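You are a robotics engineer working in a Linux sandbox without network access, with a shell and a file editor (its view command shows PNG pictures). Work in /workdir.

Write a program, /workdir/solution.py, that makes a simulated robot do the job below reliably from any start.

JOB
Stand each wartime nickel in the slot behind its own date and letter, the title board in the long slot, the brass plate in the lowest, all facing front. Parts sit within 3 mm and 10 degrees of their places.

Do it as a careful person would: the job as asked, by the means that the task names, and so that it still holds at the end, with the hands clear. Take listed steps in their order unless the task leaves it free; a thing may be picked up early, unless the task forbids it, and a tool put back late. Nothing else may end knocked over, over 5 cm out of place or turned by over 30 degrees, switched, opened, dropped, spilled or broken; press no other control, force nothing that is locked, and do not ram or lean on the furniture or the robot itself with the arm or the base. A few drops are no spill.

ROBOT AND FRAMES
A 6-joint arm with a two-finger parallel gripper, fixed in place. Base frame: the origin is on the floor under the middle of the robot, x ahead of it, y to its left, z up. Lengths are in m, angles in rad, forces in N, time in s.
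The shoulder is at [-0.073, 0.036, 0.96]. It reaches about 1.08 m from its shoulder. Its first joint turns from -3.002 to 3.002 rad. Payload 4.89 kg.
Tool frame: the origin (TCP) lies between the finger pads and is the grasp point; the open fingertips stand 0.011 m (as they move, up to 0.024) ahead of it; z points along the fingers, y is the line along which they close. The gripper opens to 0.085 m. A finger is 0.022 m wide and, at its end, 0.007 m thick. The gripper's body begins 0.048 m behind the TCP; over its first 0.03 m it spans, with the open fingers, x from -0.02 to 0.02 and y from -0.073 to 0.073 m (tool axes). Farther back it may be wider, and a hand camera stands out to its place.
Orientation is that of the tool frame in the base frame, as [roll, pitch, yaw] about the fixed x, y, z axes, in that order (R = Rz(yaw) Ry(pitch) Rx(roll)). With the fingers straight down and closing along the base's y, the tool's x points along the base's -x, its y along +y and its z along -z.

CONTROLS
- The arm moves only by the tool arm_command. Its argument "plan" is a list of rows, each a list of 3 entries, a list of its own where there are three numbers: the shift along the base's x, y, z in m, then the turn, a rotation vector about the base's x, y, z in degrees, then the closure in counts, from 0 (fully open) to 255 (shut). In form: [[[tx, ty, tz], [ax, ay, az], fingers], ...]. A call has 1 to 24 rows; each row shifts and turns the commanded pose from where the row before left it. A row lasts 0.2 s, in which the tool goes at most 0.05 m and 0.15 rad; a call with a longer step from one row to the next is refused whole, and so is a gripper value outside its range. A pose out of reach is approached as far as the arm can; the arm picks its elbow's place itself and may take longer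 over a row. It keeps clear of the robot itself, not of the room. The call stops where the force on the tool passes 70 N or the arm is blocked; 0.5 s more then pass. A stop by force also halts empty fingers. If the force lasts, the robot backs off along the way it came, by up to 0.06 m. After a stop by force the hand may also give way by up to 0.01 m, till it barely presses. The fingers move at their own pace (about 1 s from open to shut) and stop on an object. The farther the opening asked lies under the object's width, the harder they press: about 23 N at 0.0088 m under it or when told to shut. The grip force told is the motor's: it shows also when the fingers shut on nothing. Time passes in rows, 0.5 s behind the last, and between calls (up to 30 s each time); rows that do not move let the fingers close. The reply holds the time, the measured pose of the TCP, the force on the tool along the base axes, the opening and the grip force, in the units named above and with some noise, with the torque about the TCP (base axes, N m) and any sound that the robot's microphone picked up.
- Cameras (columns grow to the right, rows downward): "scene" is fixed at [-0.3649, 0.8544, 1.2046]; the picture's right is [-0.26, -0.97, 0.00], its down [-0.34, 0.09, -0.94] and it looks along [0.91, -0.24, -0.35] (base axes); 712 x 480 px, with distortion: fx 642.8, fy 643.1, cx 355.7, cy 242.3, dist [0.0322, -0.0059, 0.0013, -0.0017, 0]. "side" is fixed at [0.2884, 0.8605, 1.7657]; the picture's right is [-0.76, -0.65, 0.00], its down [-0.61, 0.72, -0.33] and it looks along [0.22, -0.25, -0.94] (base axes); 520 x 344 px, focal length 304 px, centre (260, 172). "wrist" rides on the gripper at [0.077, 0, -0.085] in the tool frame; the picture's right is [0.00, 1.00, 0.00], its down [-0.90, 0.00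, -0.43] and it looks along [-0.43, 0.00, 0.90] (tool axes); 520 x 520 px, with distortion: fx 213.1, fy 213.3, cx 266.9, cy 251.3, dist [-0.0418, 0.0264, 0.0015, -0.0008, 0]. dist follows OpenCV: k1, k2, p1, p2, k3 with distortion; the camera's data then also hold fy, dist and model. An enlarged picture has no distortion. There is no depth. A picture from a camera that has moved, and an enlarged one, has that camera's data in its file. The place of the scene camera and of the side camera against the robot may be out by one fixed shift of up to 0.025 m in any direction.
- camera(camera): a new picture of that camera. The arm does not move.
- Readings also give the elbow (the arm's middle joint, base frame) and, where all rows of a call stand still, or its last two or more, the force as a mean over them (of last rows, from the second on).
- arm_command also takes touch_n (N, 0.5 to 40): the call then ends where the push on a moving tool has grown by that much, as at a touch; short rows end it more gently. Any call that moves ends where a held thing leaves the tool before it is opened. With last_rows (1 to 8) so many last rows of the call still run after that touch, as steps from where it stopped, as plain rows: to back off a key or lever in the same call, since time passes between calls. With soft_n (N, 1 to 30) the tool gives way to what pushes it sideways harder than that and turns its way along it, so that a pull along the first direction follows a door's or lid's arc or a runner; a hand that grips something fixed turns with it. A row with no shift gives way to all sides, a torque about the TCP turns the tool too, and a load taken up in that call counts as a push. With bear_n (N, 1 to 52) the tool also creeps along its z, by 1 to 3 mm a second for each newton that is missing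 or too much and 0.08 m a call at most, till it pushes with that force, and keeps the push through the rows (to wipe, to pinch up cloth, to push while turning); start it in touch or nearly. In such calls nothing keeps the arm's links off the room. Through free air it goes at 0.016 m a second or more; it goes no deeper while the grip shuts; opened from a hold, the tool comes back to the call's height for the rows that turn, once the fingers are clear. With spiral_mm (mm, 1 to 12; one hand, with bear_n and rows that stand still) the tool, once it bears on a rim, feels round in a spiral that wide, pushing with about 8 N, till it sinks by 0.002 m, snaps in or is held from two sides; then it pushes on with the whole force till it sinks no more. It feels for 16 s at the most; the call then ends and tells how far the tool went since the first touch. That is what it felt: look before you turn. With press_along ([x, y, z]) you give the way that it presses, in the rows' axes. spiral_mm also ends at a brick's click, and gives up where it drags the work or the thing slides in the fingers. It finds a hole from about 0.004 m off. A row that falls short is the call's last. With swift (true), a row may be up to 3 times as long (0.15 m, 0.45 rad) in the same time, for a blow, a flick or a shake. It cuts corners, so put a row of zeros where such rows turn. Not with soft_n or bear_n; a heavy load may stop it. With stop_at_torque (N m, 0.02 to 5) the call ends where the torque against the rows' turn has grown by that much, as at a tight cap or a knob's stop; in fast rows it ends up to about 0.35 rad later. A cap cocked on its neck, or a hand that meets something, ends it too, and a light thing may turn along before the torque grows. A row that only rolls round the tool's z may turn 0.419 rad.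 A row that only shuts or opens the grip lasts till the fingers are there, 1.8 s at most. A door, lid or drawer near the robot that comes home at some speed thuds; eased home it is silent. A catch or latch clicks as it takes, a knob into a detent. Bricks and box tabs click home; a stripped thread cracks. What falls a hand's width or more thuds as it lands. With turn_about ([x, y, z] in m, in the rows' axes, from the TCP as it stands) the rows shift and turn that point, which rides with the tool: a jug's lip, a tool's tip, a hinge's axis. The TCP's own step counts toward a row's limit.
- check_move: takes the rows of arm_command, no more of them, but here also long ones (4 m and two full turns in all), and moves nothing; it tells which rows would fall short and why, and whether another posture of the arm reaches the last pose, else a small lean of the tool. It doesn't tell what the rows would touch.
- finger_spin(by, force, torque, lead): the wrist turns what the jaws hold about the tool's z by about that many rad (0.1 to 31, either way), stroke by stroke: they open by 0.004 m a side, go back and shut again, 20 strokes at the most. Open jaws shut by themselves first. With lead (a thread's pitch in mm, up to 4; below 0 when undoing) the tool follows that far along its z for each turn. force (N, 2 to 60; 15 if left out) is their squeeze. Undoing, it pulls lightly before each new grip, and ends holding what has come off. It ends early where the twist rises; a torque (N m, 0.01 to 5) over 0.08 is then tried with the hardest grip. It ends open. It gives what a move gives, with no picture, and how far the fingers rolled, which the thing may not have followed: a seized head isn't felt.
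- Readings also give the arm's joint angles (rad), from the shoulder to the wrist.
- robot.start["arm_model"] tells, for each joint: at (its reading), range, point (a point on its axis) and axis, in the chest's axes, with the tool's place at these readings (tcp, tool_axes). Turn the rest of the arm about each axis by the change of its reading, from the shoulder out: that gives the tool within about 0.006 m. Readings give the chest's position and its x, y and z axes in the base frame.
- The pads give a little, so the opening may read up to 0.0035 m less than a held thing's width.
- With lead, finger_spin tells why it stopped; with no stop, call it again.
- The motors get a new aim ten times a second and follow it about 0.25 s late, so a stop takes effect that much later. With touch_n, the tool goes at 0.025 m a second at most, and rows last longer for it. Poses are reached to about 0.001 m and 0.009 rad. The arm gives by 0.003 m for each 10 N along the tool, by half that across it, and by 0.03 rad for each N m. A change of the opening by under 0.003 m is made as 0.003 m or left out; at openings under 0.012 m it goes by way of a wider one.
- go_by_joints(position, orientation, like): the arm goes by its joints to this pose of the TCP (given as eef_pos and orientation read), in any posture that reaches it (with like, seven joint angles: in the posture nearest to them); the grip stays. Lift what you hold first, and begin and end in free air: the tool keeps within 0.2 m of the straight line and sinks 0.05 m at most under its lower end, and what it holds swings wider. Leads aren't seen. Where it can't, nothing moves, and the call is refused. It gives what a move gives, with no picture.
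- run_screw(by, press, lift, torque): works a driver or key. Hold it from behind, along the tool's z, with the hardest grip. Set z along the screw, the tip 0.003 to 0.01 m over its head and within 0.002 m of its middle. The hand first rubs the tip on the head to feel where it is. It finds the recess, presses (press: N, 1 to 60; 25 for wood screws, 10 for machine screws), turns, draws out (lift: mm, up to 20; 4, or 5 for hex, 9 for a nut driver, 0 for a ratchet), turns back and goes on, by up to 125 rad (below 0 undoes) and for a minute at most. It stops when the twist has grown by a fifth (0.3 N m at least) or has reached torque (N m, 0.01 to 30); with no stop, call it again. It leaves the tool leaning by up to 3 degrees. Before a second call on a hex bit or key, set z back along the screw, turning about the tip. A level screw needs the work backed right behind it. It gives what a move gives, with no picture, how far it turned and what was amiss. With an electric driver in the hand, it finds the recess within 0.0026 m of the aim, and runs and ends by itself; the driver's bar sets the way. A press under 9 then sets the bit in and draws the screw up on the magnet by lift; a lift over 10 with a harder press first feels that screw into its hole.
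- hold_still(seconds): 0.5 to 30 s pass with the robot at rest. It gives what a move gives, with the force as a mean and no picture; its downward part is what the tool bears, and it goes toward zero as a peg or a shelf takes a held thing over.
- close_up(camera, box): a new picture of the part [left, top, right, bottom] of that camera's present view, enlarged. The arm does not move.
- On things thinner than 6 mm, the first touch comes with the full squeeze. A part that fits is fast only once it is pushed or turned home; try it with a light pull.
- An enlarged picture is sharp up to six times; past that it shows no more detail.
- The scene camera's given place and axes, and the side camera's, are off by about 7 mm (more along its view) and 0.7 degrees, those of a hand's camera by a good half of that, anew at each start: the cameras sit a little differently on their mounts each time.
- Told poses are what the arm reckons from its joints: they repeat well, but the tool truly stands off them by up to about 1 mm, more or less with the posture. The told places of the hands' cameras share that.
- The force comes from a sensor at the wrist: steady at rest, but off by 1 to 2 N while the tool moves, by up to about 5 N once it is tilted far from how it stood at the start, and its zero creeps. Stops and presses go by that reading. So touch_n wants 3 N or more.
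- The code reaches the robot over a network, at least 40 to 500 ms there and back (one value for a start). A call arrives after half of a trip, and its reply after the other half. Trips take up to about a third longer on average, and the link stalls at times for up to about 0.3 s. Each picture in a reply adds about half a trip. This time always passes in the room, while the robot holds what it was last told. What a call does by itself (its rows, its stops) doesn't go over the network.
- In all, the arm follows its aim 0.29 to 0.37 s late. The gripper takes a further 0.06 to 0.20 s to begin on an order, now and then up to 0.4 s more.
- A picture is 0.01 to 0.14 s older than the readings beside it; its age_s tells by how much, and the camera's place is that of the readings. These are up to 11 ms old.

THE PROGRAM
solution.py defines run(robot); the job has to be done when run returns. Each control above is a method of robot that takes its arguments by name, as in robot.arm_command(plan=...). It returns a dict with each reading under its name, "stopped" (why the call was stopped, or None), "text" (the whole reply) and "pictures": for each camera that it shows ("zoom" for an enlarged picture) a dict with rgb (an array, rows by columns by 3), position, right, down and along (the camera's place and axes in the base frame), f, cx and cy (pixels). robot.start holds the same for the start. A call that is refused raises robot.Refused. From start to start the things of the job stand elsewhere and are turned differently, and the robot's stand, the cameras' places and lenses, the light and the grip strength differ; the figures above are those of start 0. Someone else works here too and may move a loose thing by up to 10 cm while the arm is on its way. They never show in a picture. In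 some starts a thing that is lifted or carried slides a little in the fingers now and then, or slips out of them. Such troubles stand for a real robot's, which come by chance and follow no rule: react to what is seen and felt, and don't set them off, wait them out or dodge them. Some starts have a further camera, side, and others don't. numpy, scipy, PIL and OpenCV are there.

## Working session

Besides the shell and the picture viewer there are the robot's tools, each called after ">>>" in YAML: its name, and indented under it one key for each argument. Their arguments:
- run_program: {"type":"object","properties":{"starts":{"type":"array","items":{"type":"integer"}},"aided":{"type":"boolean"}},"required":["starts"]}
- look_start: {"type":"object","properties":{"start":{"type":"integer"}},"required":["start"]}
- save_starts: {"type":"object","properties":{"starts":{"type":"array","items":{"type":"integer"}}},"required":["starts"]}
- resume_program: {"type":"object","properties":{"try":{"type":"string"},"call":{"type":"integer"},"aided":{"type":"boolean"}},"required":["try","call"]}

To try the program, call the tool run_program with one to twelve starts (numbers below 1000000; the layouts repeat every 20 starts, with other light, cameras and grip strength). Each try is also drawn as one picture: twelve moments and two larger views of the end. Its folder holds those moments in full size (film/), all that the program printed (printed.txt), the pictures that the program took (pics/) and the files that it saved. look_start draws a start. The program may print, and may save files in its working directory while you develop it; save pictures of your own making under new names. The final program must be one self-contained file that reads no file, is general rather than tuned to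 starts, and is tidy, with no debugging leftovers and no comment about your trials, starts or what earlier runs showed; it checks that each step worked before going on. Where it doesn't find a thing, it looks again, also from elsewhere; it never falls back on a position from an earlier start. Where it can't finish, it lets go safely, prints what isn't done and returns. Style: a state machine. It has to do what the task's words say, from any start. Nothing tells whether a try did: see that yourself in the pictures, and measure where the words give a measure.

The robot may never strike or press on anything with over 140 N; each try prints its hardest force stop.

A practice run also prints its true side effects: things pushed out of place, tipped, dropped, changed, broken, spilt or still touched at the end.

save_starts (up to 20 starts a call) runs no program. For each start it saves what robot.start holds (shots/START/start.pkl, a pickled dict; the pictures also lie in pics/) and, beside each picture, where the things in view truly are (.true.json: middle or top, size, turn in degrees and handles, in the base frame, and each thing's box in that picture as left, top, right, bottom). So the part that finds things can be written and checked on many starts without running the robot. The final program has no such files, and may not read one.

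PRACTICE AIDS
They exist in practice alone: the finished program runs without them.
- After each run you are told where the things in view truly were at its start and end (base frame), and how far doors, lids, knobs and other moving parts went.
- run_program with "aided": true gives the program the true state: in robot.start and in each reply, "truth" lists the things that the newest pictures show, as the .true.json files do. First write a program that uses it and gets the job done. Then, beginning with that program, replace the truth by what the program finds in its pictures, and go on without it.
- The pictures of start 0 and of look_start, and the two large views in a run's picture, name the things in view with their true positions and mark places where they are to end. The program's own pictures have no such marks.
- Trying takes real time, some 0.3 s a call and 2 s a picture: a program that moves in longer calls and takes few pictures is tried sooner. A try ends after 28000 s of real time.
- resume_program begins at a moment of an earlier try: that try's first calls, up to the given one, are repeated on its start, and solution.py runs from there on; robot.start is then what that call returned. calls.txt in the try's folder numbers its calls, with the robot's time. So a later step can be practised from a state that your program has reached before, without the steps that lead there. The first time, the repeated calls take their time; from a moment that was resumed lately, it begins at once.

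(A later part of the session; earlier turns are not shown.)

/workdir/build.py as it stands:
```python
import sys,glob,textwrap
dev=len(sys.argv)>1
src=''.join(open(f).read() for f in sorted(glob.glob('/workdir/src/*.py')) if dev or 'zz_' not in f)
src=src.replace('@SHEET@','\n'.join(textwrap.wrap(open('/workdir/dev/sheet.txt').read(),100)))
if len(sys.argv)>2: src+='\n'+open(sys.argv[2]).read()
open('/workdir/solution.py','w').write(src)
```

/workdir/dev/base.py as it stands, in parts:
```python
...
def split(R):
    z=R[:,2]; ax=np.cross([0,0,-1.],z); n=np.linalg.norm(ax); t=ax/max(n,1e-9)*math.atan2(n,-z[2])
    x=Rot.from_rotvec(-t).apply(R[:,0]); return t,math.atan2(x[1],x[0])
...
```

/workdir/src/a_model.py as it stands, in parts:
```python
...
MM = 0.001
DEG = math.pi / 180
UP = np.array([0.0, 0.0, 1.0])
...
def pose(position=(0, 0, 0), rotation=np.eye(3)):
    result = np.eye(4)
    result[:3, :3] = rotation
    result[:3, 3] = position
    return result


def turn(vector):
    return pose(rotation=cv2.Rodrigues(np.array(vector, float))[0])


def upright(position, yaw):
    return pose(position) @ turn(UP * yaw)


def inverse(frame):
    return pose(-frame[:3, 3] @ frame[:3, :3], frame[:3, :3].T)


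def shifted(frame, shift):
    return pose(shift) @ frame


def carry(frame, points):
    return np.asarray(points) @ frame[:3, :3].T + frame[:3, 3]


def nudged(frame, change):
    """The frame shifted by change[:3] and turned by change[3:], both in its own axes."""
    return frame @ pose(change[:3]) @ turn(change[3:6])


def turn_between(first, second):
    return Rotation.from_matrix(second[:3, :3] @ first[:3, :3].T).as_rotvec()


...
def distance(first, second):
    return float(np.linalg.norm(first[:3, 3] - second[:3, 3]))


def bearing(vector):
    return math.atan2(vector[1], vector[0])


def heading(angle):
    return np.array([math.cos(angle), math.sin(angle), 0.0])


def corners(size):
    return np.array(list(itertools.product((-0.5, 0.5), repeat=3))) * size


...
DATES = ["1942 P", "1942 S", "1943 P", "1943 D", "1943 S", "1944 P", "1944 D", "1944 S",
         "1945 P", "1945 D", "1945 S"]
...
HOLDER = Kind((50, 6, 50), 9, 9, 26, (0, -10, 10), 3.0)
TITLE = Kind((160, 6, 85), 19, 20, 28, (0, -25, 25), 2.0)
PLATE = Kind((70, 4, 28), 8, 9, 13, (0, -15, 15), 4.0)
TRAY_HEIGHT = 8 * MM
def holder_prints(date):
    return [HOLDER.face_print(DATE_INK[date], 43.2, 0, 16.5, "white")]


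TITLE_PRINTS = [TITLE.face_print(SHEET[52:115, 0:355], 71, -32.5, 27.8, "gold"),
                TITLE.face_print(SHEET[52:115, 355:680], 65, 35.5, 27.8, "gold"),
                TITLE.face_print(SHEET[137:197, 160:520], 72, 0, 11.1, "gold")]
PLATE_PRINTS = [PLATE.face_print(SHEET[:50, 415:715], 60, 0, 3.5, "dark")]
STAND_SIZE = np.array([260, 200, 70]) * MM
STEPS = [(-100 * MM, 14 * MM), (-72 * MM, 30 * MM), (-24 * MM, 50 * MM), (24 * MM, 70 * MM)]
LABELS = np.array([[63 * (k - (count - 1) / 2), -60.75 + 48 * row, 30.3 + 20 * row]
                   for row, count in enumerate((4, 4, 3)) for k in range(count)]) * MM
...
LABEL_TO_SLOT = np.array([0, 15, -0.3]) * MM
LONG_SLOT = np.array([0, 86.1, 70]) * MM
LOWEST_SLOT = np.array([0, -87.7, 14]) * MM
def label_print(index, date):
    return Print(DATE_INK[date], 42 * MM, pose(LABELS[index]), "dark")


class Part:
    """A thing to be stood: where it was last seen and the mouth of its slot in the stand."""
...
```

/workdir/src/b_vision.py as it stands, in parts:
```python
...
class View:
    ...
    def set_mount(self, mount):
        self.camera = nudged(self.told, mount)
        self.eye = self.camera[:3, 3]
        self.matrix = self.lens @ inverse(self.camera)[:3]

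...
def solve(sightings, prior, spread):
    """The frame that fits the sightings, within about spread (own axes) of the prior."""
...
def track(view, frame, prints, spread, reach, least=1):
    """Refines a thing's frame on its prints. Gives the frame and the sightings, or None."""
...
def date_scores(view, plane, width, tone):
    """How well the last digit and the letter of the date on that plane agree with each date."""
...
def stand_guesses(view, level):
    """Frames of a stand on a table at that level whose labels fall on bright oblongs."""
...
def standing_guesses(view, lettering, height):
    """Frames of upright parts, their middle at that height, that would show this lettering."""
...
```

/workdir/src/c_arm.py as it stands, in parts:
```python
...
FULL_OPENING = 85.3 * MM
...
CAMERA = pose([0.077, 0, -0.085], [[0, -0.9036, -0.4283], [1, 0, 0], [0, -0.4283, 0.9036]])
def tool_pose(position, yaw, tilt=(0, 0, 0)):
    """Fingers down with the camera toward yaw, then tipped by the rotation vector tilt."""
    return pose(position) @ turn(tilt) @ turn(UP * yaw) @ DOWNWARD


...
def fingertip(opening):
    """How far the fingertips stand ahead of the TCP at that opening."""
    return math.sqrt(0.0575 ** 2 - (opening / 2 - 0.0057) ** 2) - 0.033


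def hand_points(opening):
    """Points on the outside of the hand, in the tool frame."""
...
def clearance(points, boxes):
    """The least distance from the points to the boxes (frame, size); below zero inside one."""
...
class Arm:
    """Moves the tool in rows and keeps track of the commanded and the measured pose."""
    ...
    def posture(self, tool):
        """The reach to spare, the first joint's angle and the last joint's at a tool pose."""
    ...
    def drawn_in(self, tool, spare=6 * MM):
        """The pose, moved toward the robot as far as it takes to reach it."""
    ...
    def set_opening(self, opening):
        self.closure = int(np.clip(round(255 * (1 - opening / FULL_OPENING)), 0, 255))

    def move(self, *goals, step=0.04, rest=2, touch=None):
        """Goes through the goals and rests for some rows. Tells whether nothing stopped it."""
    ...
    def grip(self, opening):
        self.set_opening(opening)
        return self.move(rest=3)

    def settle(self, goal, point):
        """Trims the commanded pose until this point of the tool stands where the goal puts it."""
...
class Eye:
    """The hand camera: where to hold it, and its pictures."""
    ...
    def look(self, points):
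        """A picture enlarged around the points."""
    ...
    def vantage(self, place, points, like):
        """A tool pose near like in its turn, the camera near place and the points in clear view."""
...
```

```bash
cd /workdir/src; cat > d_plan.py <<'E'
# ---------------------------------------------------------------- grasps

class Grasp:
    """A way to hold a part: the tool's pose in the part's frame and the openings used."""

    def __init__(self, kind, by_faces, side, tilt, offset):
        self.kind, self.by_faces = kind, by_faces
        self.width = kind.size[1] if by_faces else kind.size[0]
        self.opening = self.width + (11 * MM if by_faces else 12 * MM)
        self.overlap = kind.overlap
        middle = [offset, 0, (kind.size[2] - self.overlap) / 2]
        yaw = (0 if by_faces else -math.pi / 2) + (math.pi if side else 0)
        self.tool = (tool_pose(middle, yaw) @ turn([0, tilt, 0])
                     @ pose([0, 0, self.overlap / 2 - fingertip(self.width)]))
        self.points = np.vstack([hand_points(self.opening), hand_points(self.width)[::3]])
        self.cost = abs(tilt) / (15 * DEG) + abs(offset) / (10 * MM)
        if by_faces == (kind is PLATE):
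            self.cost += 4
        if side and not by_faces:
            self.cost += 2

    def before(self, tool):
        """Where the fingertips are just clear of the part."""
        return tool @ pose([0, 0, -self.overlap - 8 * MM])


def grasps_of(kind):
    tilts = np.arange(-35, 36, 5) * DEG
    found = [Grasp(kind, True, side, tilt, offset)
             for side, tilt, offset in itertools.product((0, 1), tilts, kind.offsets)]
    if kind.size[0] < FULL_OPENING - 12 * MM:
        found += [Grasp(kind, False, side, tilt, 0) for side in (0, 1) for tilt in tilts]
    return sorted(found, key=lambda grasp: grasp.cost)


def leaning(frame, kind, lean):
    """The part leant back in its slot, as far as the slot's play lets it."""
    pivot = pose([0, 0, kind.slot_depth / 2 - kind.size[2] / 2])
    return frame @ pivot @ turn([lean, 0, 0]) @ inverse(pivot)


def stance(arm, frame, grasp, obstacles, rise):
    """How to hold a part that stands at frame and is to move by rise: (cost, lean), or None."""
    options = []
    for lean in np.array([0, -0.5, 0.5, -1, 1]) * grasp.kind.lean:
        tool = leaning(frame, grasp.kind, lean) @ grasp.tool
        spare = min(arm.spare(tool), arm.spare(grasp.before(tool)),
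                    arm.spare(shifted(tool, UP * (grasp.kind.slot_depth + 5 * MM))),
                    arm.posture(shifted(tool, UP * rise))[0] + 9 * MM)
        if spare > 2 * MM:
            cost = abs(lean) / (0.6 * DEG) + max(0, 14 * MM - spare) / (4 * MM)
            options.append((cost + max(0, abs(arm.posture(tool)[2]) - 2.8) * 10, lean, tool))
    for cost, lean, tool in sorted(options, key=lambda option: option[0])[:2]:
        room = clearance(carry(tool, grasp.points), obstacles)
        if room > 1 * MM:
            return cost + max(0, 5 * MM - room) / (1.5 * MM), lean
    return None


E
cat > e_job.py <<'E'
# ---------------------------------------------------------------- the job

LOOSE = np.array([50 * MM, 50 * MM, 30 * MM, 0.5 * DEG, 0.5 * DEG, 10 * DEG])
ON_TABLE = np.array([50 * MM, 50 * MM, 0.7 * MM, 0.15 * DEG, 0.15 * DEG, 10 * DEG])
STANDING = np.array([20 * MM, 20 * MM, 0.15 * MM, 0.3 * DEG, 0.2 * DEG, 10 * DEG])
FREE = np.array([20 * MM, 20 * MM, 10 * MM, 10 * DEG, 10 * DEG, 10 * DEG])


class Job:
    """The state machine. Each state is a method that returns the next one, or None at the end."""

    def __init__(self, robot):
        self.robot = robot
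        self.arm = Arm(robot)
        self.eye = Eye(self.arm)
        self.table = self.arm.base[2] - 0.2
        self.stand = None
        self.labels = [label_print(k, None) for k in range(len(LABELS))]
        self.parts = [Part(date, HOLDER, holder_prints(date)) for date in DATES]
        self.parts += [Part("title board", TITLE, TITLE_PRINTS, LONG_SLOT),
                       Part("brass plate", PLATE, PLATE_PRINTS, LOWEST_SLOT)]
        self.grasps = {kind: grasps_of(kind) for kind in (HOLDER, TITLE, PLATE)}
        self.part = self.grasp = self.in_hand = None

    def run(self):
        state = self.find_stand
        while state:
            state = state()

    # ------------------------------------------------------------ the room as known

    def obstacles(self, without=None):
        boxes = [(pose([0, 0, self.table - 0.05]), (4, 4, 0.1))]
        if self.stand is not None:
            for front, top in STEPS:
                depth = STAND_SIZE[1] / 2 - front
                boxes.append((self.stand @ pose([0, front + depth / 2, top / 2]),
                              (STAND_SIZE[0], depth, top)))
        for part in self.parts:
            frame = part.seat(self.stand) if part.placed else part.pose
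            if frame is not None and part is not without:
                boxes.append((frame, part.kind.size))
        return boxes

    def aloft(self, tool):
        """The pose raised, if need be, until the hand and its load clear all that stands."""
        tops = [carry(frame, corners(size))[:, 2].max()
                for frame, size in self.obstacles(self.part if self.in_hand is not None else None)]
        points = hand_points(self.arm.opening)
        if self.in_hand is not None:
            points = np.vstack([points, carry(self.in_hand, corners(self.part.kind.size))])
        lack = max(tops + [self.table + 0.1]) + 18 * MM - carry(tool, points)[:, 2].min()
        return self.arm.drawn_in(shifted(tool, UP * max(lack, 0)))

    def travel(self, goal, rest=2):
        """Goes up, across and down to the goal."""
        start, over = self.aloft(self.arm.aim), self.aloft(goal)
        route = [start, start] if distance(start, self.arm.aim) > 3 * MM else []
        if distance(over, goal) > 3 * MM:
            route += [over, over]
        return self.arm.move(*route, goal, rest=rest)

    def view_from(self, place, points, like=None):
        like = self.arm.aim if like is None else like
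        self.travel(self.aloft(self.eye.vantage(place, points, like)))
        return self.eye.look(points)

    def view_of_stand(self, like=None, toward=(0, 0, 0)):
        outline = carry(self.stand, corners([0.25, 0.13, 0.04]) + [0, -0.012, 0.05])
        place = carry(self.stand, 0.5 * np.array(toward) * [1, 0.4, 0] + [0, -0.04, 0.3])
        return self.view_from(place, outline, like)

    def view_of_face(self, frame, kind, like=None):
        outline = carry(frame, corners(kind.size + [0.03, 0.02, 0]))
        far = 1.35 if kind is TITLE else 1.0
        place = carry(frame, [0, -0.115 * far, 0]) + UP * (0.185 * far)
        return self.view_from(place, outline, like)

    def spot_stand(self, view, level, spread):
        """The stand's frame and sightings in a view, wherever it is; or None."""
        found = [track(view, guess, self.labels, spread, 8 * MM, 4)
                 for guess in stand_guesses(view, level)[:3]]
        return max(filter(None, found), key=lambda fit: len(fit[1]), default=None)

    def scan_spots(self):
        """Places on the table to search, those that the fixed camera looks at first."""
        scene = self.robot.start["pictures"]["scene"]
        aim = scene["position"] + scene["along"] * 1.15
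        first = bearing((aim if self.stand is None else self.stand[:3, 3]) - self.arm.base)
        return [self.arm.base * [1, 1, 0] + heading(first + side * DEG) * 0.74 + UP * self.table
                for side in (0, 30, -30, 60, -60, 90, -90)
                if abs(first + side * DEG) < 2.6]

    # ------------------------------------------------------------ finding things

    def find_stand(self):
        for spot in self.scan_spots():
            outward = self.arm.outward(spot)
            area = carry(upright(spot, bearing(outward)), corners([0.42, 0.5, 0]))
            view = self.view_from(spot - 0.1 * outward + 0.42 * UP, area,
                                  tool_pose(spot, bearing(-outward)))
            for rise in (0, 0.035, -0.035):
                found = self.spot_stand(view, self.table + rise, LOOSE)
                if found:
                    self.stand = found[0]
                    return self.calibrate
        return self.finish

    def calibrate(self):
        """Fits the camera's mount and the stand's frame to views from several sides."""
        sightings = []
        toward = bearing(self.arm.base - self.stand[:3, 3])
        for yaw, tilt in ((0, -28), (-80, 0), (-140, 10), (0, 12), (80, -20), (140, 0)):
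            middle = carry(self.stand, LABELS.mean(axis=0))
            tool = tool_pose(middle, toward + yaw * DEG) @ turn([0, tilt * DEG, 0])
            tool = tool @ pose(-CAMERA[:3, 3] + [0.035, 0, -0.25])
            self.travel(self.aloft(self.arm.drawn_in(tool, 10 * MM)))
            view = self.eye.look(carry(self.stand, corners([0.26, 0.14, 0.04]) + [0, -0.012, 0.05]))
            found = track(view, self.stand, self.labels, LOOSE, 14 * MM, 4)
            if not found:
                return self.find_stand
            sightings.append(found[1])
        dates = self.read_labels(sightings)
        self.labels = [label_print(k, date) for k, date in enumerate(dates)]
        for part in self.parts[:len(DATES)]:
            part.mouth = LABELS[dates.index(part.name)] + LABEL_TO_SLOT
        views = [group[0].view for group in sightings]
        fits = [track(view, self.stand, self.labels, LOOSE, 14 * MM, 4) for view in views]
        if self.fit_mount([s for fit in fits if fit for s in fit[1]]) > 0.6:
            return self.find_stand
        self.table = self.stand[2, 3]
        return self.survey

    def read_labels(self, groups):
        scores = np.zeros((len(LABELS), len(DATES)))
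        for group in groups:
            frame = solve(group, self.stand, LOOSE)
            for k, label in enumerate(self.labels):
                scores[k] += date_scores(group[0].view, frame @ label.place, label.size[0], "dark")
        return [DATES[k] for k in linear_sum_assignment(-scores)[1]]

    def fit_mount(self, sightings):
        """Sets the mount and the stand's frame; gives the pixel error that is left."""
        views = {s.view for s in sightings}
        spread = np.r_[[5 * MM] * 3, [0.6 * DEG] * 3, LOOSE]

        def misfit(change):
            for view in views:
                view.set_mount(change[:6] * spread[:6])
            frame = nudged(self.stand, change[6:] * spread[6:])
            return np.concatenate([s.misfit(frame) / 0.3 for s in sightings] + [change])
        fit = least_squares(misfit, np.zeros(12), loss="soft_l1", f_scale=2.0)
        error = 0.3 * float(np.std(fit.fun[:-12]))
        self.eye.mount = fit.x[:6] * spread[:6]
        self.stand = nudged(self.stand, fit.x[6:] * spread[6:])
        return error

    def standing_height(self, kind):
        return self.table + TRAY_HEIGHT + kind.size[2] / 2

    def note_standing(self, view):
        """Notes each part still to be placed that stands on a tray in this view."""
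        wanted = {part.name: part for part in self.parts if not part.placed}
        searches = [(HOLDER, holder_prints(None), None)] if set(wanted) & set(DATES) else []
        searches += [(p.kind, p.prints, p) for p in wanted.values() if p.kind is not HOLDER]
        for kind, prints, known in searches:
            for guess in standing_guesses(view, prints[0], self.standing_height(kind)):
                found = track(view, guess, prints, STANDING, 6 * MM)
                if found:
                    part = known or wanted.get(self.read_holder(view, found[0]))
                    if part:
                        part.pose = found[0]

    @staticmethod
    def read_holder(view, frame):
        band = holder_prints(None)[0]
        scores = date_scores(view, frame @ band.place, band.size[0], band.tone)
        second, best = np.sort(scores)[-2:]
        return DATES[scores.argmax()] if best > 0.8 and best - second > 0.025 else None

    def survey(self):
        middle = bearing(self.stand[:3, 3] - self.arm.base)
        for side, radius in ((24, 0.8), (-24, 0.8), (36, 0.82), (-36, 0.82), (14, 0.85), (-14, 0.85)):
            if all(part.placed or part.pose is not None for part in self.parts):
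                break
            outward = heading(middle + side * DEG)
            spot = self.arm.base * [1, 1, 0] + outward * radius + UP * (self.table + 0.04)
            area = carry(upright(spot, bearing(outward)), corners([0.26, 0.3, 0]))
            self.note_standing(self.view_from(spot - 0.21 * outward + 0.27 * UP, area,
                                              tool_pose(spot, bearing(-outward), np.cross(outward, UP) * 0.5)))
        return self.choose

    # ------------------------------------------------------------ one part

    def plan(self, part):
        """The best (grasp, lean on taking, lean on setting down) for the part, or None."""
        obstacles = self.obstacles(part)
        size = part.kind.size
        rest = (part.pose @ pose([0, 0, (part.kind.rest_height - size[2]) / 2]),
                (size[0] + 14 * MM, size[1] + 14 * MM, part.kind.rest_height))
        best, least = None, math.inf
        for grasp in self.grasps[part.kind]:
            if grasp.cost >= least:
                break
            take = stance(self.arm, part.pose, grasp, obstacles + [rest], 30 * MM)
            put = take and stance(self.arm, part.seat(self.stand), grasp, obstacles,
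                                  55 * MM if part.kind is HOLDER else 30 * MM)
            if put and grasp.cost + take[0] + put[0] < least:
                best, least = (grasp, take[1], put[1]), grasp.cost + take[0] + put[0]
        return best

    def choose(self):
        for kind in (HOLDER, TITLE, PLATE):
            todo = [part for part in self.parts
                    if part.kind is kind and not part.placed and part.attempts < 3]
            if todo:
                self.part = min(todo, key=lambda part: (round(part.mouth[1], 3), part.attempts))
                self.part.attempts += 1
                return self.sight_part if self.part.pose is not None else self.survey
        return self.finish

    def sight_part(self):
        part = self.part
        plan = self.plan(part)
        like = part.pose @ plan[0].tool if plan else None
        view = self.view_of_face(part.pose, part.kind, like)
        prior = part.pose.copy()
        prior[2, 3] = self.standing_height(part.kind)
        found = track(view, prior, part.prints, STANDING, 6 * MM)
        if not found or part.kind is HOLDER and self.read_holder(view, found[0]) != part.name:
            for other in self.parts:
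                other.pose = None
            return self.survey
        part.pose = found[0]
        return self.take

    def take(self):
        part, arm = self.part, self.arm
        plan = self.plan(part)
        if not plan:
            return self.choose
        self.grasp, lean, _ = plan
        goal = leaning(part.pose, part.kind, lean) @ self.grasp.tool
        arm.set_opening(self.grasp.opening)
        before = self.grasp.before(goal)
        self.travel(before)
        arm.settle(before, [0, 0, 0.015])
        if not arm.move(shifted(arm.aim, (goal - before)[:3, 3]), step=5 * MM, rest=1, touch=5):
            arm.move(before, step=0.01)
            return self.choose
        arm.settle(goal, [0, 0, 0.015])
        arm.grip(max(0, self.grasp.width - 12 * MM))
        if abs(arm.opening - self.grasp.width) > 2.5 * MM:
            arm.grip(self.grasp.opening)
            arm.move(before, step=0.01)
            return self.choose
        held = inverse(self.grasp.tool)
        held[[0, 2], 3] = (inverse(arm.tool) @ leaning(part.pose, part.kind, lean))[[0, 2], 3]
        self.in_hand = held
        return self.lift

    def lift(self):
        self.arm.move(shifted(self.arm.aim, UP * (self.part.kind.rest_height + 5 * MM)),
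                      step=6 * MM, rest=0)
        return self.sight_slot

    def sight_slot(self):
        part = self.part
        view = self.view_of_stand(part.seat(self.stand) @ self.grasp.tool, part.mouth)
        prior = upright([*self.stand[:2, 3], self.table], 0) @ pose(rotation=self.stand[:3, :3])
        found = (track(view, prior, self.labels, ON_TABLE, 5 * MM, 3)
                 or self.spot_stand(view, self.table, ON_TABLE))
        if not found:
            return self.finish
        self.stand = found[0]
        return self.insert

    def insert(self):
        part, arm = self.part, self.arm
        seat = part.seat(self.stand)
        put = stance(arm, seat, self.grasp, self.obstacles(part), 30 * MM)
        if not put or abs(arm.opening - self.grasp.width) > 2.5 * MM:
            return self.finish
        goal = leaning(seat, part.kind, put[1]) @ inverse(self.in_hand)
        foot = carry(self.in_hand, [0, 0, -part.kind.size[2] / 2])
        rise = part.kind.slot_depth + 3 * MM
        self.travel(shifted(goal, UP * (rise + 12 * MM)), rest=0)
        arm.move(shifted(goal, UP * rise), step=6 * MM)
        self.hovering()
        for across, along in ((0, 0), (1.2, 0), (-1.2, 0), (0, 2), (0, -2)):
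            offset = seat[:3, :3] @ [along * MM, across * MM, 0]
            arm.settle(shifted(goal, UP * rise + offset), foot)
            for force in (5, 12):
                gap = arm.tool[2, 3] - goal[2, 3]
                arm.move(shifted(arm.aim, -UP * (gap + 3 * MM)), step=3 * MM, rest=0, touch=force)
                gap = arm.tool[2, 3] - goal[2, 3]
                self.pushed(gap, force)
                if gap < 1.8 * MM:
                    return self.release
            arm.move(shifted(goal, UP * rise), step=6 * MM)
        return self.finish

    def hovering(self):
        pass

    def pushed(self, gap, force):
        pass

    def release(self):
        self.arm.grip(self.grasp.opening)
        self.in_hand = None
        self.arm.move(self.grasp.before(self.arm.aim), step=0.012, rest=0)
        self.part.placed = True
        return self.verify

    def verify(self):
        part = self.part
        seat = part.seat(self.stand)
        view = self.view_of_face(seat, part.kind)
        found = track(view, seat, part.prints, FREE, 6 * MM)
        self.seen = found
        return self.choose

    def finish(self):
        self.arm.move(self.aloft(self.arm.aim))
        missing = [part.name for part in self.parts if not part.placed]
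        print("Not done: " + ", ".join(missing) if missing else "All parts stand in their slots.")


def run(robot):
    Job(robot).run()
E
cat > zz_dev.py <<'E'


# ======== DEV HOOK (not in final) ========
import pickle as _pk, traceback as _tb, time as _time
np.set_printoptions(precision=1, suppress=True, linewidth=200)
_LOG = []; _F = open("dev.txt", "w") if __name__ != "solution" else None
def dbg(*a): print(*a, file=_F, flush=True)
class _Spy:
    def __init__(s, r): s.r = r; s.start = r.start; s.Refused = r.Refused; s.n = 0; s.truth = {}; s.last = r.start; s.job = None; s.state = ""; s.t = 0
    def __getattr__(s, name):
        def call(**kw):
            rep = getattr(s.r, name)(**kw); s.n += 1
            if "time" in rep: s.last = rep; s.t = rep["time"]
            if rep.get("stopped") and "as much as was asked" not in rep["stopped"]: dbg("   STOP", s.n, rep["stopped"][:150])
            for line in rep["text"].split("\n"):
                if any(k in line for k in ("sound", "heard", "short")): dbg("   TEXT", s.n, line[:200])
            if rep.get("pictures"):
                j = s.job; s.things = rep.get("truth")
                pic = dict(list(rep["pictures"].values())[0]); pic["rgb"] = cv2.imencode(".jpg", pic["rgb"], [1, 97])[1]
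                _LOG.append(dict(n=s.n, pic=pic, state=s.state, tool=j.arm.tool, mount=j.eye.mount, stand=j.stand, table=j.table, part=j.part and j.part.name,
                                 ppose=j.part and j.part.pose, in_hand=j.in_hand, truth=rep.get("truth"), opening=j.arm.opening))
            return rep
        return call
def _near(spy, frame, key):
    T = [t for t in (getattr(spy, "things", None) or []) if key in t["name"]]
    if not T or frame is None: return ""
    t = min(T, key=lambda t: np.linalg.norm(np.array(t["centre"]) - frame[:3, 3]))
    e = (frame[:3, 3] - t["centre"]) @ frame[:3, :3] * 1000
    return f"err{e} yaw{(bearing(frame[:, 0]) / DEG - t['yaw'] + 180) % 360 - 180:.1f} tilt{t['tilt']}"
_KEY = lambda p: "holder" if p.kind is HOLDER else p.name
def run(robot):
    spy = _Spy(robot); job = Job(spy); spy.job = job
    def hov():
        job.eye.look(carry(job.arm.tool @ job.in_hand, corners(job.part.kind.size + 0.02)))
        dbg("    hover", _near(spy, job.arm.tool @ job.in_hand, _KEY(job.part)), "w", job.arm.opening)
    if hasattr(job, "hovering"): job.hovering = hov
    job.pushed = lambda gap, f: dbg(f"    push {f} gap {gap * 1000:.1f}", bool(job.arm.stopped), spy.last["force"], spy.last["moment"])
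    job.dbg = dbg
    state = globals().get("_first", lambda j: j.find_stand)(job)
    try:
        while state:
            name = spy.state = state.__name__; t0 = _time.process_time(); n0 = spy.n
            state = state(); p = job.part; extra = ""
            if name in ("calibrate",): extra = f"mount{job.eye.mount * 1000} table {job.table:.4f}"
            if name in ("calibrate", "sight_slot", "find_stand") and job.stand is not None: extra += " " + _near(spy, job.stand @ pose([0, 0, .035]), "stand") + f" {job.stand[:3, 3] * 1000} {bearing(job.stand[:, 0]) / DEG:.2f}"
            if name == "survey": extra = "missing " + str([q.name for q in job.parts if q.pose is None and not q.placed])
            if name == "choose" and p: extra = p.name
            if name == "sight_part": extra = _near(spy, p.pose, _KEY(p))
            if name == "take" and job.grasp: g = job.grasp; extra = f"faces={g.by_faces} cost={g.cost:.1f} z={g.tool[:3, 2]} x={g.tool[:3, 0]} spare={job.arm.posture(job.arm.tool)[0] * 1000:.0f} w={job.arm.opening}"
            if name == "verify" and getattr(job, "seen", None): d = inverse(p.seat(job.stand)) @ job.seen[0]; extra = f"{d[:3, 3] * 1000} {turn_between(np.eye(4), d) / DEG} " + _near(spy, p.seat(job.stand), _KEY(p))
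            dbg(f"[{n0}-{spy.n} t{spy.t:.0f} c{_time.process_time() - t0:.1f}] {name} {extra}")
    except Exception:
        dbg(_tb.format_exc()); raise
    finally:
        _pk.dump(_LOG, open("log.pkl", "wb"))
E
cd ..; python3 build.py dev
```

```text
(no output)
```

>>> run_program:
  starts: [0]
  aided: true

```text
start 0: the program ran to its end; ended at 302 s after 187 calls; force stops 0; side effects: wnp is still touched; picture: runs/008_start0/film.png
truly, at the start (base frame, m): stepped coin stand middle [0.515, 0.667, 0.795], turned -49.0 degrees; wartime nickel holder middle [0.675, 0.543, 0.793], turned -43.0 degrees; wartime nickel holder middle [0.271, 0.825, 0.793], turned -44.0 degrees; wartime nickel holder middle [0.688, 0.44, 0.793], turned -43.0 degrees; wartime nickel holder middle [0.26, 0.928, 0.793], turned -44.0 degrees; wartime nickel holder middle [0.374, 0.816, 0.793], turned -44.0 degrees; wartime nickel holder middle [0.733, 0.488, 0.793], turned -43.0 degrees; wartime nickel holder middle [0.214, 0.881, 0.793], turned -44.0 degrees; wartime nickel holder middle [0.63, 0.495, 0.793], turned -43.0 degrees; wartime nickel holder middle [0.746, 0.385, 0.793], turned -43.0 degrees; wartime nickel holder middle [0.328, 0.769, 0.793], turned -44.0 degrees; wartime nickel holder middle [0.317, 0.872, 0.793], turned -44.0 degrees; title board middle [0.782, 0.539, 0.81], turned -43.0 degrees; brass plate middle [0.366, 0.922, 0.782], turned -44.0 degrees
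truly, at the end (base frame, m): stepped coin stand middle [0.515, 0.667, 0.795], turned -49.0 degrees; wartime nickel holder middle [0.418, 0.709, 0.806], turned -50.0 degrees; wartime nickel holder middle [0.459, 0.661, 0.806], turned -49.0 degrees; wartime nickel holder middle [0.501, 0.614, 0.806], turned -50.0 degrees; wartime nickel holder middle [0.26, 0.928, 0.793], turned -45.0 degrees; wartime nickel holder middle [0.455, 0.74, 0.826], turned -49.0 degrees; wartime nickel holder middle [0.495, 0.693, 0.9], turned -50.0 degrees; wartime nickel holder middle [0.213, 0.88, 0.793], turned -45.0 degrees; wartime nickel holder middle [0.63, 0.495, 0.793], turned -43.0 degrees; wartime nickel holder middle [0.746, 0.385, 0.793], turned -43.0 degrees; wartime nickel holder middle [0.327, 0.768, 0.793], turned -44.0 degrees; wartime nickel holder middle [0.317, 0.871, 0.793], turned -44.0 degrees; title board middle [0.781, 0.539, 0.81], turned -43.0 degrees; brass plate middle [0.366, 0.921, 0.782], turned -44.0 degrees; first nickel board middle [0.318, 0.873, 0.768], turned -44.0 degrees; nickel middle [0.706, 0.917, 0.763], turned -45.0 degrees
Not done: 1943 D, 1944 P, 1944 D, 1944 S, 1945 P, 1945 D, 1945 S, title board, brass plate
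```

```bash
cd /workdir; cat $(ls -d runs/* | tail -1)/dev.txt | cut -c1-170 | head -70
```

```text
[0-2 t4 c0.9] find_stand  err[-7.1 -0.4 -2.4] yaw0.1 tilt0 [510.2 672.1 757.5] -48.88
[2-14 t28 c3.4] calibrate mount[-5.7  2.1 -3.6  2.9 -1.1 11.4] table 0.7615 err[-1.6 -0.2  1.5] yaw-0.5 tilt0 [513.7 668.1 761.5] -49.45
[14-18 t43 c5.4] survey missing []
[18-18 t43 c0.0] choose 1942 P
[18-20 t51 c0.3] sight_part err[-0.7 -0.4  1.3] yaw-0.9 tilt0
[20-28 t63 c0.2] take faces=True cost=0.0 z=[ 0.  0. -1.] x=[1. 0. 0.] spare=100 w=0.0064
[28-29 t64 c0.0] lift 
[29-31 t68 c0.2] sight_slot  err[-1.9 -0.5  1.3] yaw-0.5 tilt0 [513.3 668.1 761.3] -49.46
    hover err[-0.5 -0.   1.5] yaw0.3 tilt0 w 0.0064
    push 5 gap 7.1 True [0.5, -0.5, -0.4] [0.06, 0.06, 0.01]
    push 12 gap -0.1 False [-0.5, -1.2, 5.6] [-0.05, -0.02, 0.02]
[31-40 t81 c0.1] insert 
[40-42 t85 c0.0] release 
[42-44 t87 c0.1] verify [ 0.7 -0.4 -1.7] [-0.7  0.  -0.5] err[-1.4  0.1  1.5] yaw0.5 tilt0
[44-44 t87 c0.0] choose 1942 S
[44-46 t90 c0.3] sight_part err[-0.6 -0.7  1.3] yaw-0.9 tilt0
[46-57 t106 c0.2] take faces=True cost=0.0 z=[ 0.  0. -1.] x=[1. 0. 0.] spare=69 w=0.0064
[57-58 t107 c0.0] lift 
[58-60 t111 c0.2] sight_slot  err[-1.4 -0.1  1.1] yaw-0.5 tilt0 [514.  668.1 761.1] -49.48
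    hover err[-0.4  0.4  0.7] yaw0.4 tilt0 w 0.0064
    push 5 gap 7.8 True [0.3, -0.4, 0.3] [0.01, -0.01, 0.02]
    push 12 gap 7.7 True [0.2, -0.2, 0.8] [0.0, -0.03, 0.02]
    push 5 gap 7.9 True [-0.1, 0.1, 0.3] [-0.11, 0.04, 0.01]
    push 12 gap 7.5 True [-0.6, -0.5, 0.6] [-0.03, -0.01, 0.01]
    push 5 gap 6.6 True [1.4, 0.5, -0.9] [0.02, -0.02, -0.01]
    push 12 gap -0.0 False [2.5, -1.7, 4.5] [-0.03, -0.03, 0.02]
[60-80 t138 c0.1] insert 
[80-82 t141 c0.0] release 
[82-84 t144 c0.1] verify [ 0.4 -0.8 -1.7] [-0.8  0.   0. ] err[-1.1  0.6  1.2] yaw-0.5 tilt0
[84-84 t144 c0.0] choose 1943 P
[84-87 t151 c0.3] sight_part err[-1.  -0.   1.4] yaw-0.6 tilt0
[87-94 t162 c0.2] take faces=True cost=0.0 z=[ 0.  0. -1.] x=[-1.  0.  0.] spare=153 w=0.0064
[94-95 t163 c0.0] lift 
[95-97 t168 c0.2] sight_slot  err[-1.5 -0.   1.4] yaw-0.5 tilt0 [514.  668.2 761.4] -49.46
    hover err[-1.1  0.4  1.4] yaw0.1 tilt0 w 0.0064
    push 5 gap 6.6 True [0.2, 0.1, -1.0] [-0.06, 0.01, 0.0]
    push 12 gap -0.0 False [-0.2, -0.5, 4.2] [-0.05, 0.08, 0.03]
[97-106 t181 c0.1] insert 
[106-108 t184 c0.0] release 
[108-110 t187 c0.1] verify [ 0.3  0.5 -1.5] [-1.3  0.1 -0.6] err[-1.2 -0.7  1.3] yaw0.5 tilt0
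[110-110 t187 c0.0] choose 1943 D
[110-112 t190 c0.4] sight_part err[-0.4 -0.8  1.4] yaw0.2 tilt0
[112-112 t190 c0.3] take faces=True cost=0.0 z=[ 0.  0. -1.] x=[-1.  0.  0.] spare=96 w=0.0168
[112-112 t190 c0.0] choose 1943 D
[112-114 t193 c0.4] sight_part err[-0.6 -0.5  1.4] yaw0.2 tilt0
[114-114 t193 c0.2] take faces=True cost=0.0 z=[ 0.  0. -1.] x=[-1.  0.  0.] spare=98 w=0.0168
[114-114 t193 c0.0] choose 1943 D
[114-116 t195 c0.4] sight_part err[-0.6 -0.5  1.4] yaw0.3 tilt0
[116-116 t195 c0.3] take faces=True cost=0.0 z=[ 0.  0. -1.] x=[-1.  0.  0.] spare=98 w=0.0168
[116-116 t195 c0.0] choose 1943 S
[116-119 t202 c0.4] sight_part err[-0.7 -1.1  1.3] yaw-0.9 tilt0
[119-123 t210 c0.3] take faces=True cost=0.0 z=[ 0.  0. -1.] x=[1. 0. 0.] spare=47 w=0.0064
[123-124 t212 c0.0] lift 
[124-126 t216 c0.2] sight_slot  err[-1.9 -0.5  1.5] yaw-0.5 tilt0 [513.4 668.2 761.5] -49.47
    hover err[-0.8  0.7  0.8] yaw-0.3 tilt0 w 0.0064
    push 5 gap 7.2 True [0.5, 0.1, -0.4] [-0.03, 0.04, 0.0]
    push 12 gap -0.5 False [0.6, -0.8, 4.1] [-0.03, 0.16, 0.02]
[126-132 t225 c0.1] insert 
[132-134 t229 c0.0] release 
[134-136 t231 c0.1] verify [ 0.5 -0.5 -2. ] [-1.3 -0.  -0.2] err[-1.9 -0.1  1.7] yaw-0.5 tilt0
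[136-136 t231 c0.0] choose 1944 P
[136-138 t235 c0.3] sight_part err[-0.4 -0.1  1.3] yaw-0.8 tilt0
[138-149 t251 c0.2] take faces=True cost=0.0 z=[ 0.  0. -1.] x=[1. 0. 0.] spare=91 w=0.0064
[149-150 t252 c0.0] lift 
[150-152 t256 c0.2] sight_slot  err[-2.  -0.3  1.4] yaw-0.5 tilt0 [513.5 668.4 761.4] -49.49
    hover err[-0.4 -0.5  3.8] yaw-0.0 tilt1 w 0.0064
    push 5 gap 9.8 True [1.3, -0.1, -0.3] [-0.1, 0.06, 0.01]
    push 12 gap 2.3 False [1.4, -2.0, 9.4] [-0.3, -0.01, 0.02]
    push 5 gap 10.2 True [0.7, 0.2, 0.6] [-0.08, 0.08, -0.01]
    push 12 gap 10.0 True [0.8, -0.2, 1.0] [-0.06, 0.09, -0.02]
```

```bash
cd /workdir && cat build.py && wc -l src/*.py && cat src/a_model.py
```

```text
import sys,glob,textwrap
dev=len(sys.argv)>1
src=''.join(open(f).read() for f in sorted(glob.glob('/workdir/src/*.py')) if dev or 'zz_' not in f)
src=src.replace('@SHEET@','\n'.join(textwrap.wrap(open('/workdir/dev/sheet.txt').read(),100)))
if len(sys.argv)>2: src+='\n'+open(sys.argv[2]).read()
open('/workdir/solution.py','w').write(src)
  181 src/a_model.py
  232 src/b_vision.py
  198 src/c_arm.py
   59 src/d_plan.py
  331 src/e_job.py
   55 src/zz_dev.py
 1056 total
"""Stands the wartime nickels, the title board and the brass plate in the stepped stand.

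The hand camera finds every thing by its lettering. It is first calibrated on the stand's
labels; each part is then sighted, gripped, carried, lowered by touch and checked.
Poses are 4x4 matrices, lengths are in metres. A part's and the stand's x runs along the
lettering, y to the back and z up.
"""
import base64
import itertools
import math

import cv2
import numpy as np
from scipy.optimize import least_squares, linear_sum_assignment
from scipy.spatial.transform import Rotation

MM = 0.001
DEG = math.pi / 180
UP = np.array([0.0, 0.0, 1.0])


# ---------------------------------------------------------------- poses

def pose(position=(0, 0, 0), rotation=np.eye(3)):
    result = np.eye(4)
    result[:3, :3] = rotation
    result[:3, 3] = position
    return result


def turn(vector):
    return pose(rotation=cv2.Rodrigues(np.array(vector, float))[0])


def upright(position, yaw):
    return pose(position) @ turn(UP * yaw)


def inverse(frame):
    return pose(-frame[:3, 3] @ frame[:3, :3], frame[:3, :3].T)


def shifted(frame, shift):
    return pose(shift) @ frame


def carry(frame, points):
    return np.asarray(points) @ frame[:3, :3].T + frame[:3, 3]


def nudged(frame, change):
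    """The frame shifted by change[:3] and turned by change[3:], both in its own axes."""
    return frame @ pose(change[:3]) @ turn(change[3:6])


def turn_between(first, second):
    return Rotation.from_matrix(second[:3, :3] @ first[:3, :3].T).as_rotvec()


def angle_between(first, second):
    return float(np.linalg.norm(turn_between(first, second)))


def distance(first, second):
    return float(np.linalg.norm(first[:3, 3] - second[:3, 3]))


def bearing(vector):
    return math.atan2(vector[1], vector[0])


def heading(angle):
    return np.array([math.cos(angle), math.sin(angle), 0.0])


def corners(size):
    return np.array(list(itertools.product((-0.5, 0.5), repeat=3))) * size


# ---------------------------------------------------------------- the things

# One-bit picture of the lettering at 0.2 mm a pixel: the pieces of the dates and the plate's
# words in the top row, the title board's words below.
LETTERING = """
@SHEET@
"""
SHEET = cv2.imdecode(np.frombuffer(base64.b64decode(LETTERING), np.uint8), 0) / np.float32(255)
SHEET_PITCH = 0.2 * MM
DATES = ["1942 P", "1942 S", "1943 P", "1943 D", "1943 S", "1944 P", "1944 D", "1944 S",
         "1945 P", "1945 D", "1945 S"]
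FACE = pose(rotation=[[1, 0, 0], [0, 0, -1], [0, 1, 0]])


class Print:
    """Lettering on a thing: its picture, its place there and the tone in which it is bright."""

    def __init__(self, ink, width, place, tone):
        self.ink, self.place, self.tone = ink, place, tone
        self.size = np.array([width, width * ink.shape[0] / ink.shape[1]])

    def picture(self, pitch, blur=0.7):
        cols, rows = np.round(self.size / pitch).astype(int)
        step = pitch * self.ink.shape[1] / self.size[0]
        soft = cv2.GaussianBlur(self.ink, (0, 0), blur * step)
        across, down = np.array(self.ink.shape[::-1]) - 1 - step * np.array([cols - 1, rows - 1])
        grid = np.array([[step, 0, across / 2], [0, step, down / 2]])
        return cv2.warpAffine(soft, grid, (cols, rows), borderMode=cv2.BORDER_REPLICATE,
                              flags=cv2.INTER_LINEAR | cv2.WARP_INVERSE_MAP)


def date_ink(date):
    """The date set from its pieces. Dates are printed to one width, so a wide D shrinks them."""
    digit, letter = 105 + 40 * "2345".index(date[3]), 265 + 50 * "PDS".index(date[5])
    ink = np.zeros((60, 210), np.float32)
    ink[5:55, 5:110] = SHEET[:50, :105]
    ink[5:55, 110:150] = SHEET[:50, digit:digit + 40]
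    ink[5:55, 160:210] = SHEET[:50, letter:letter + 50]
    scale = 0.9846 if date[5] == "D" else 1.0
    return cv2.warpAffine(ink, np.array([[scale, 0, 6.5 * (1 - scale)],
                                         [0, scale, 29.5 * (1 - scale)]]), (210, 60))


DATE_INK = {date: date_ink(date) for date in DATES}
DATE_INK[None] = np.mean(list(DATE_INK.values()), axis=0)


class Kind:
    """A sort of part: its size, how deep its slot is and how high its rest on the tray."""

    def __init__(self, size, slot_depth, rest_height, overlap, offsets, lean):
        self.size = np.array(size) * MM
        self.slot_depth, self.rest_height = slot_depth * MM, rest_height * MM
        self.overlap, self.offsets, self.lean = overlap * MM, np.array(offsets) * MM, lean * DEG

    def face_print(self, ink, width, x, z, tone):
        place = pose([x * MM, -self.size[1] / 2, z * MM]) @ FACE
        return Print(ink, width * MM, place, tone)


HOLDER = Kind((50, 6, 50), 9, 9, 26, (0, -10, 10), 3.0)
TITLE = Kind((160, 6, 85), 19, 20, 28, (0, -25, 25), 2.0)
PLATE = Kind((70, 4, 28), 8, 9, 13, (0, -15, 15), 4.0)
TRAY_HEIGHT = 8 * MM


def holder_prints(date):
    return [HOLDER.face_print(DATE_INK[date], 43.2, 0, 16.5, "white")]


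TITLE_PRINTS = [TITLE.face_print(SHEET[52:115, 0:355], 71, -32.5, 27.8, "gold"),
                TITLE.face_print(SHEET[52:115, 355:680], 65, 35.5, 27.8, "gold"),
                TITLE.face_print(SHEET[137:197, 160:520], 72, 0, 11.1, "gold")]
PLATE_PRINTS = [PLATE.face_print(SHEET[:50, 415:715], 60, 0, 3.5, "dark")]

STAND_SIZE = np.array([260, 200, 70]) * MM
STEPS = [(-100 * MM, 14 * MM), (-72 * MM, 30 * MM), (-24 * MM, 50 * MM), (24 * MM, 70 * MM)]
LABELS = np.array([[63 * (k - (count - 1) / 2), -60.75 + 48 * row, 30.3 + 20 * row]
                   for row, count in enumerate((4, 4, 3)) for k in range(count)]) * MM
LABEL_SIZE = np.array([46, 15]) * MM
LABEL_TO_SLOT = np.array([0, 15, -0.3]) * MM
LONG_SLOT = np.array([0, 86.1, 70]) * MM
LOWEST_SLOT = np.array([0, -87.7, 14]) * MM


def label_print(index, date):
    return Print(DATE_INK[date], 42 * MM, pose(LABELS[index]), "dark")


class Part:
    """A thing to be stood: where it was last seen and the mouth of its slot in the stand."""

    def __init__(self, name, kind, prints, mouth=None):
        self.name, self.kind, self.prints, self.mouth = name, kind, prints, mouth
        self.pose = None
        self.placed = False
        self.attempts = 0

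    def seat(self, stand):
        return stand @ pose(self.mouth + UP * (self.kind.size[2] / 2 - self.kind.slot_depth))
```

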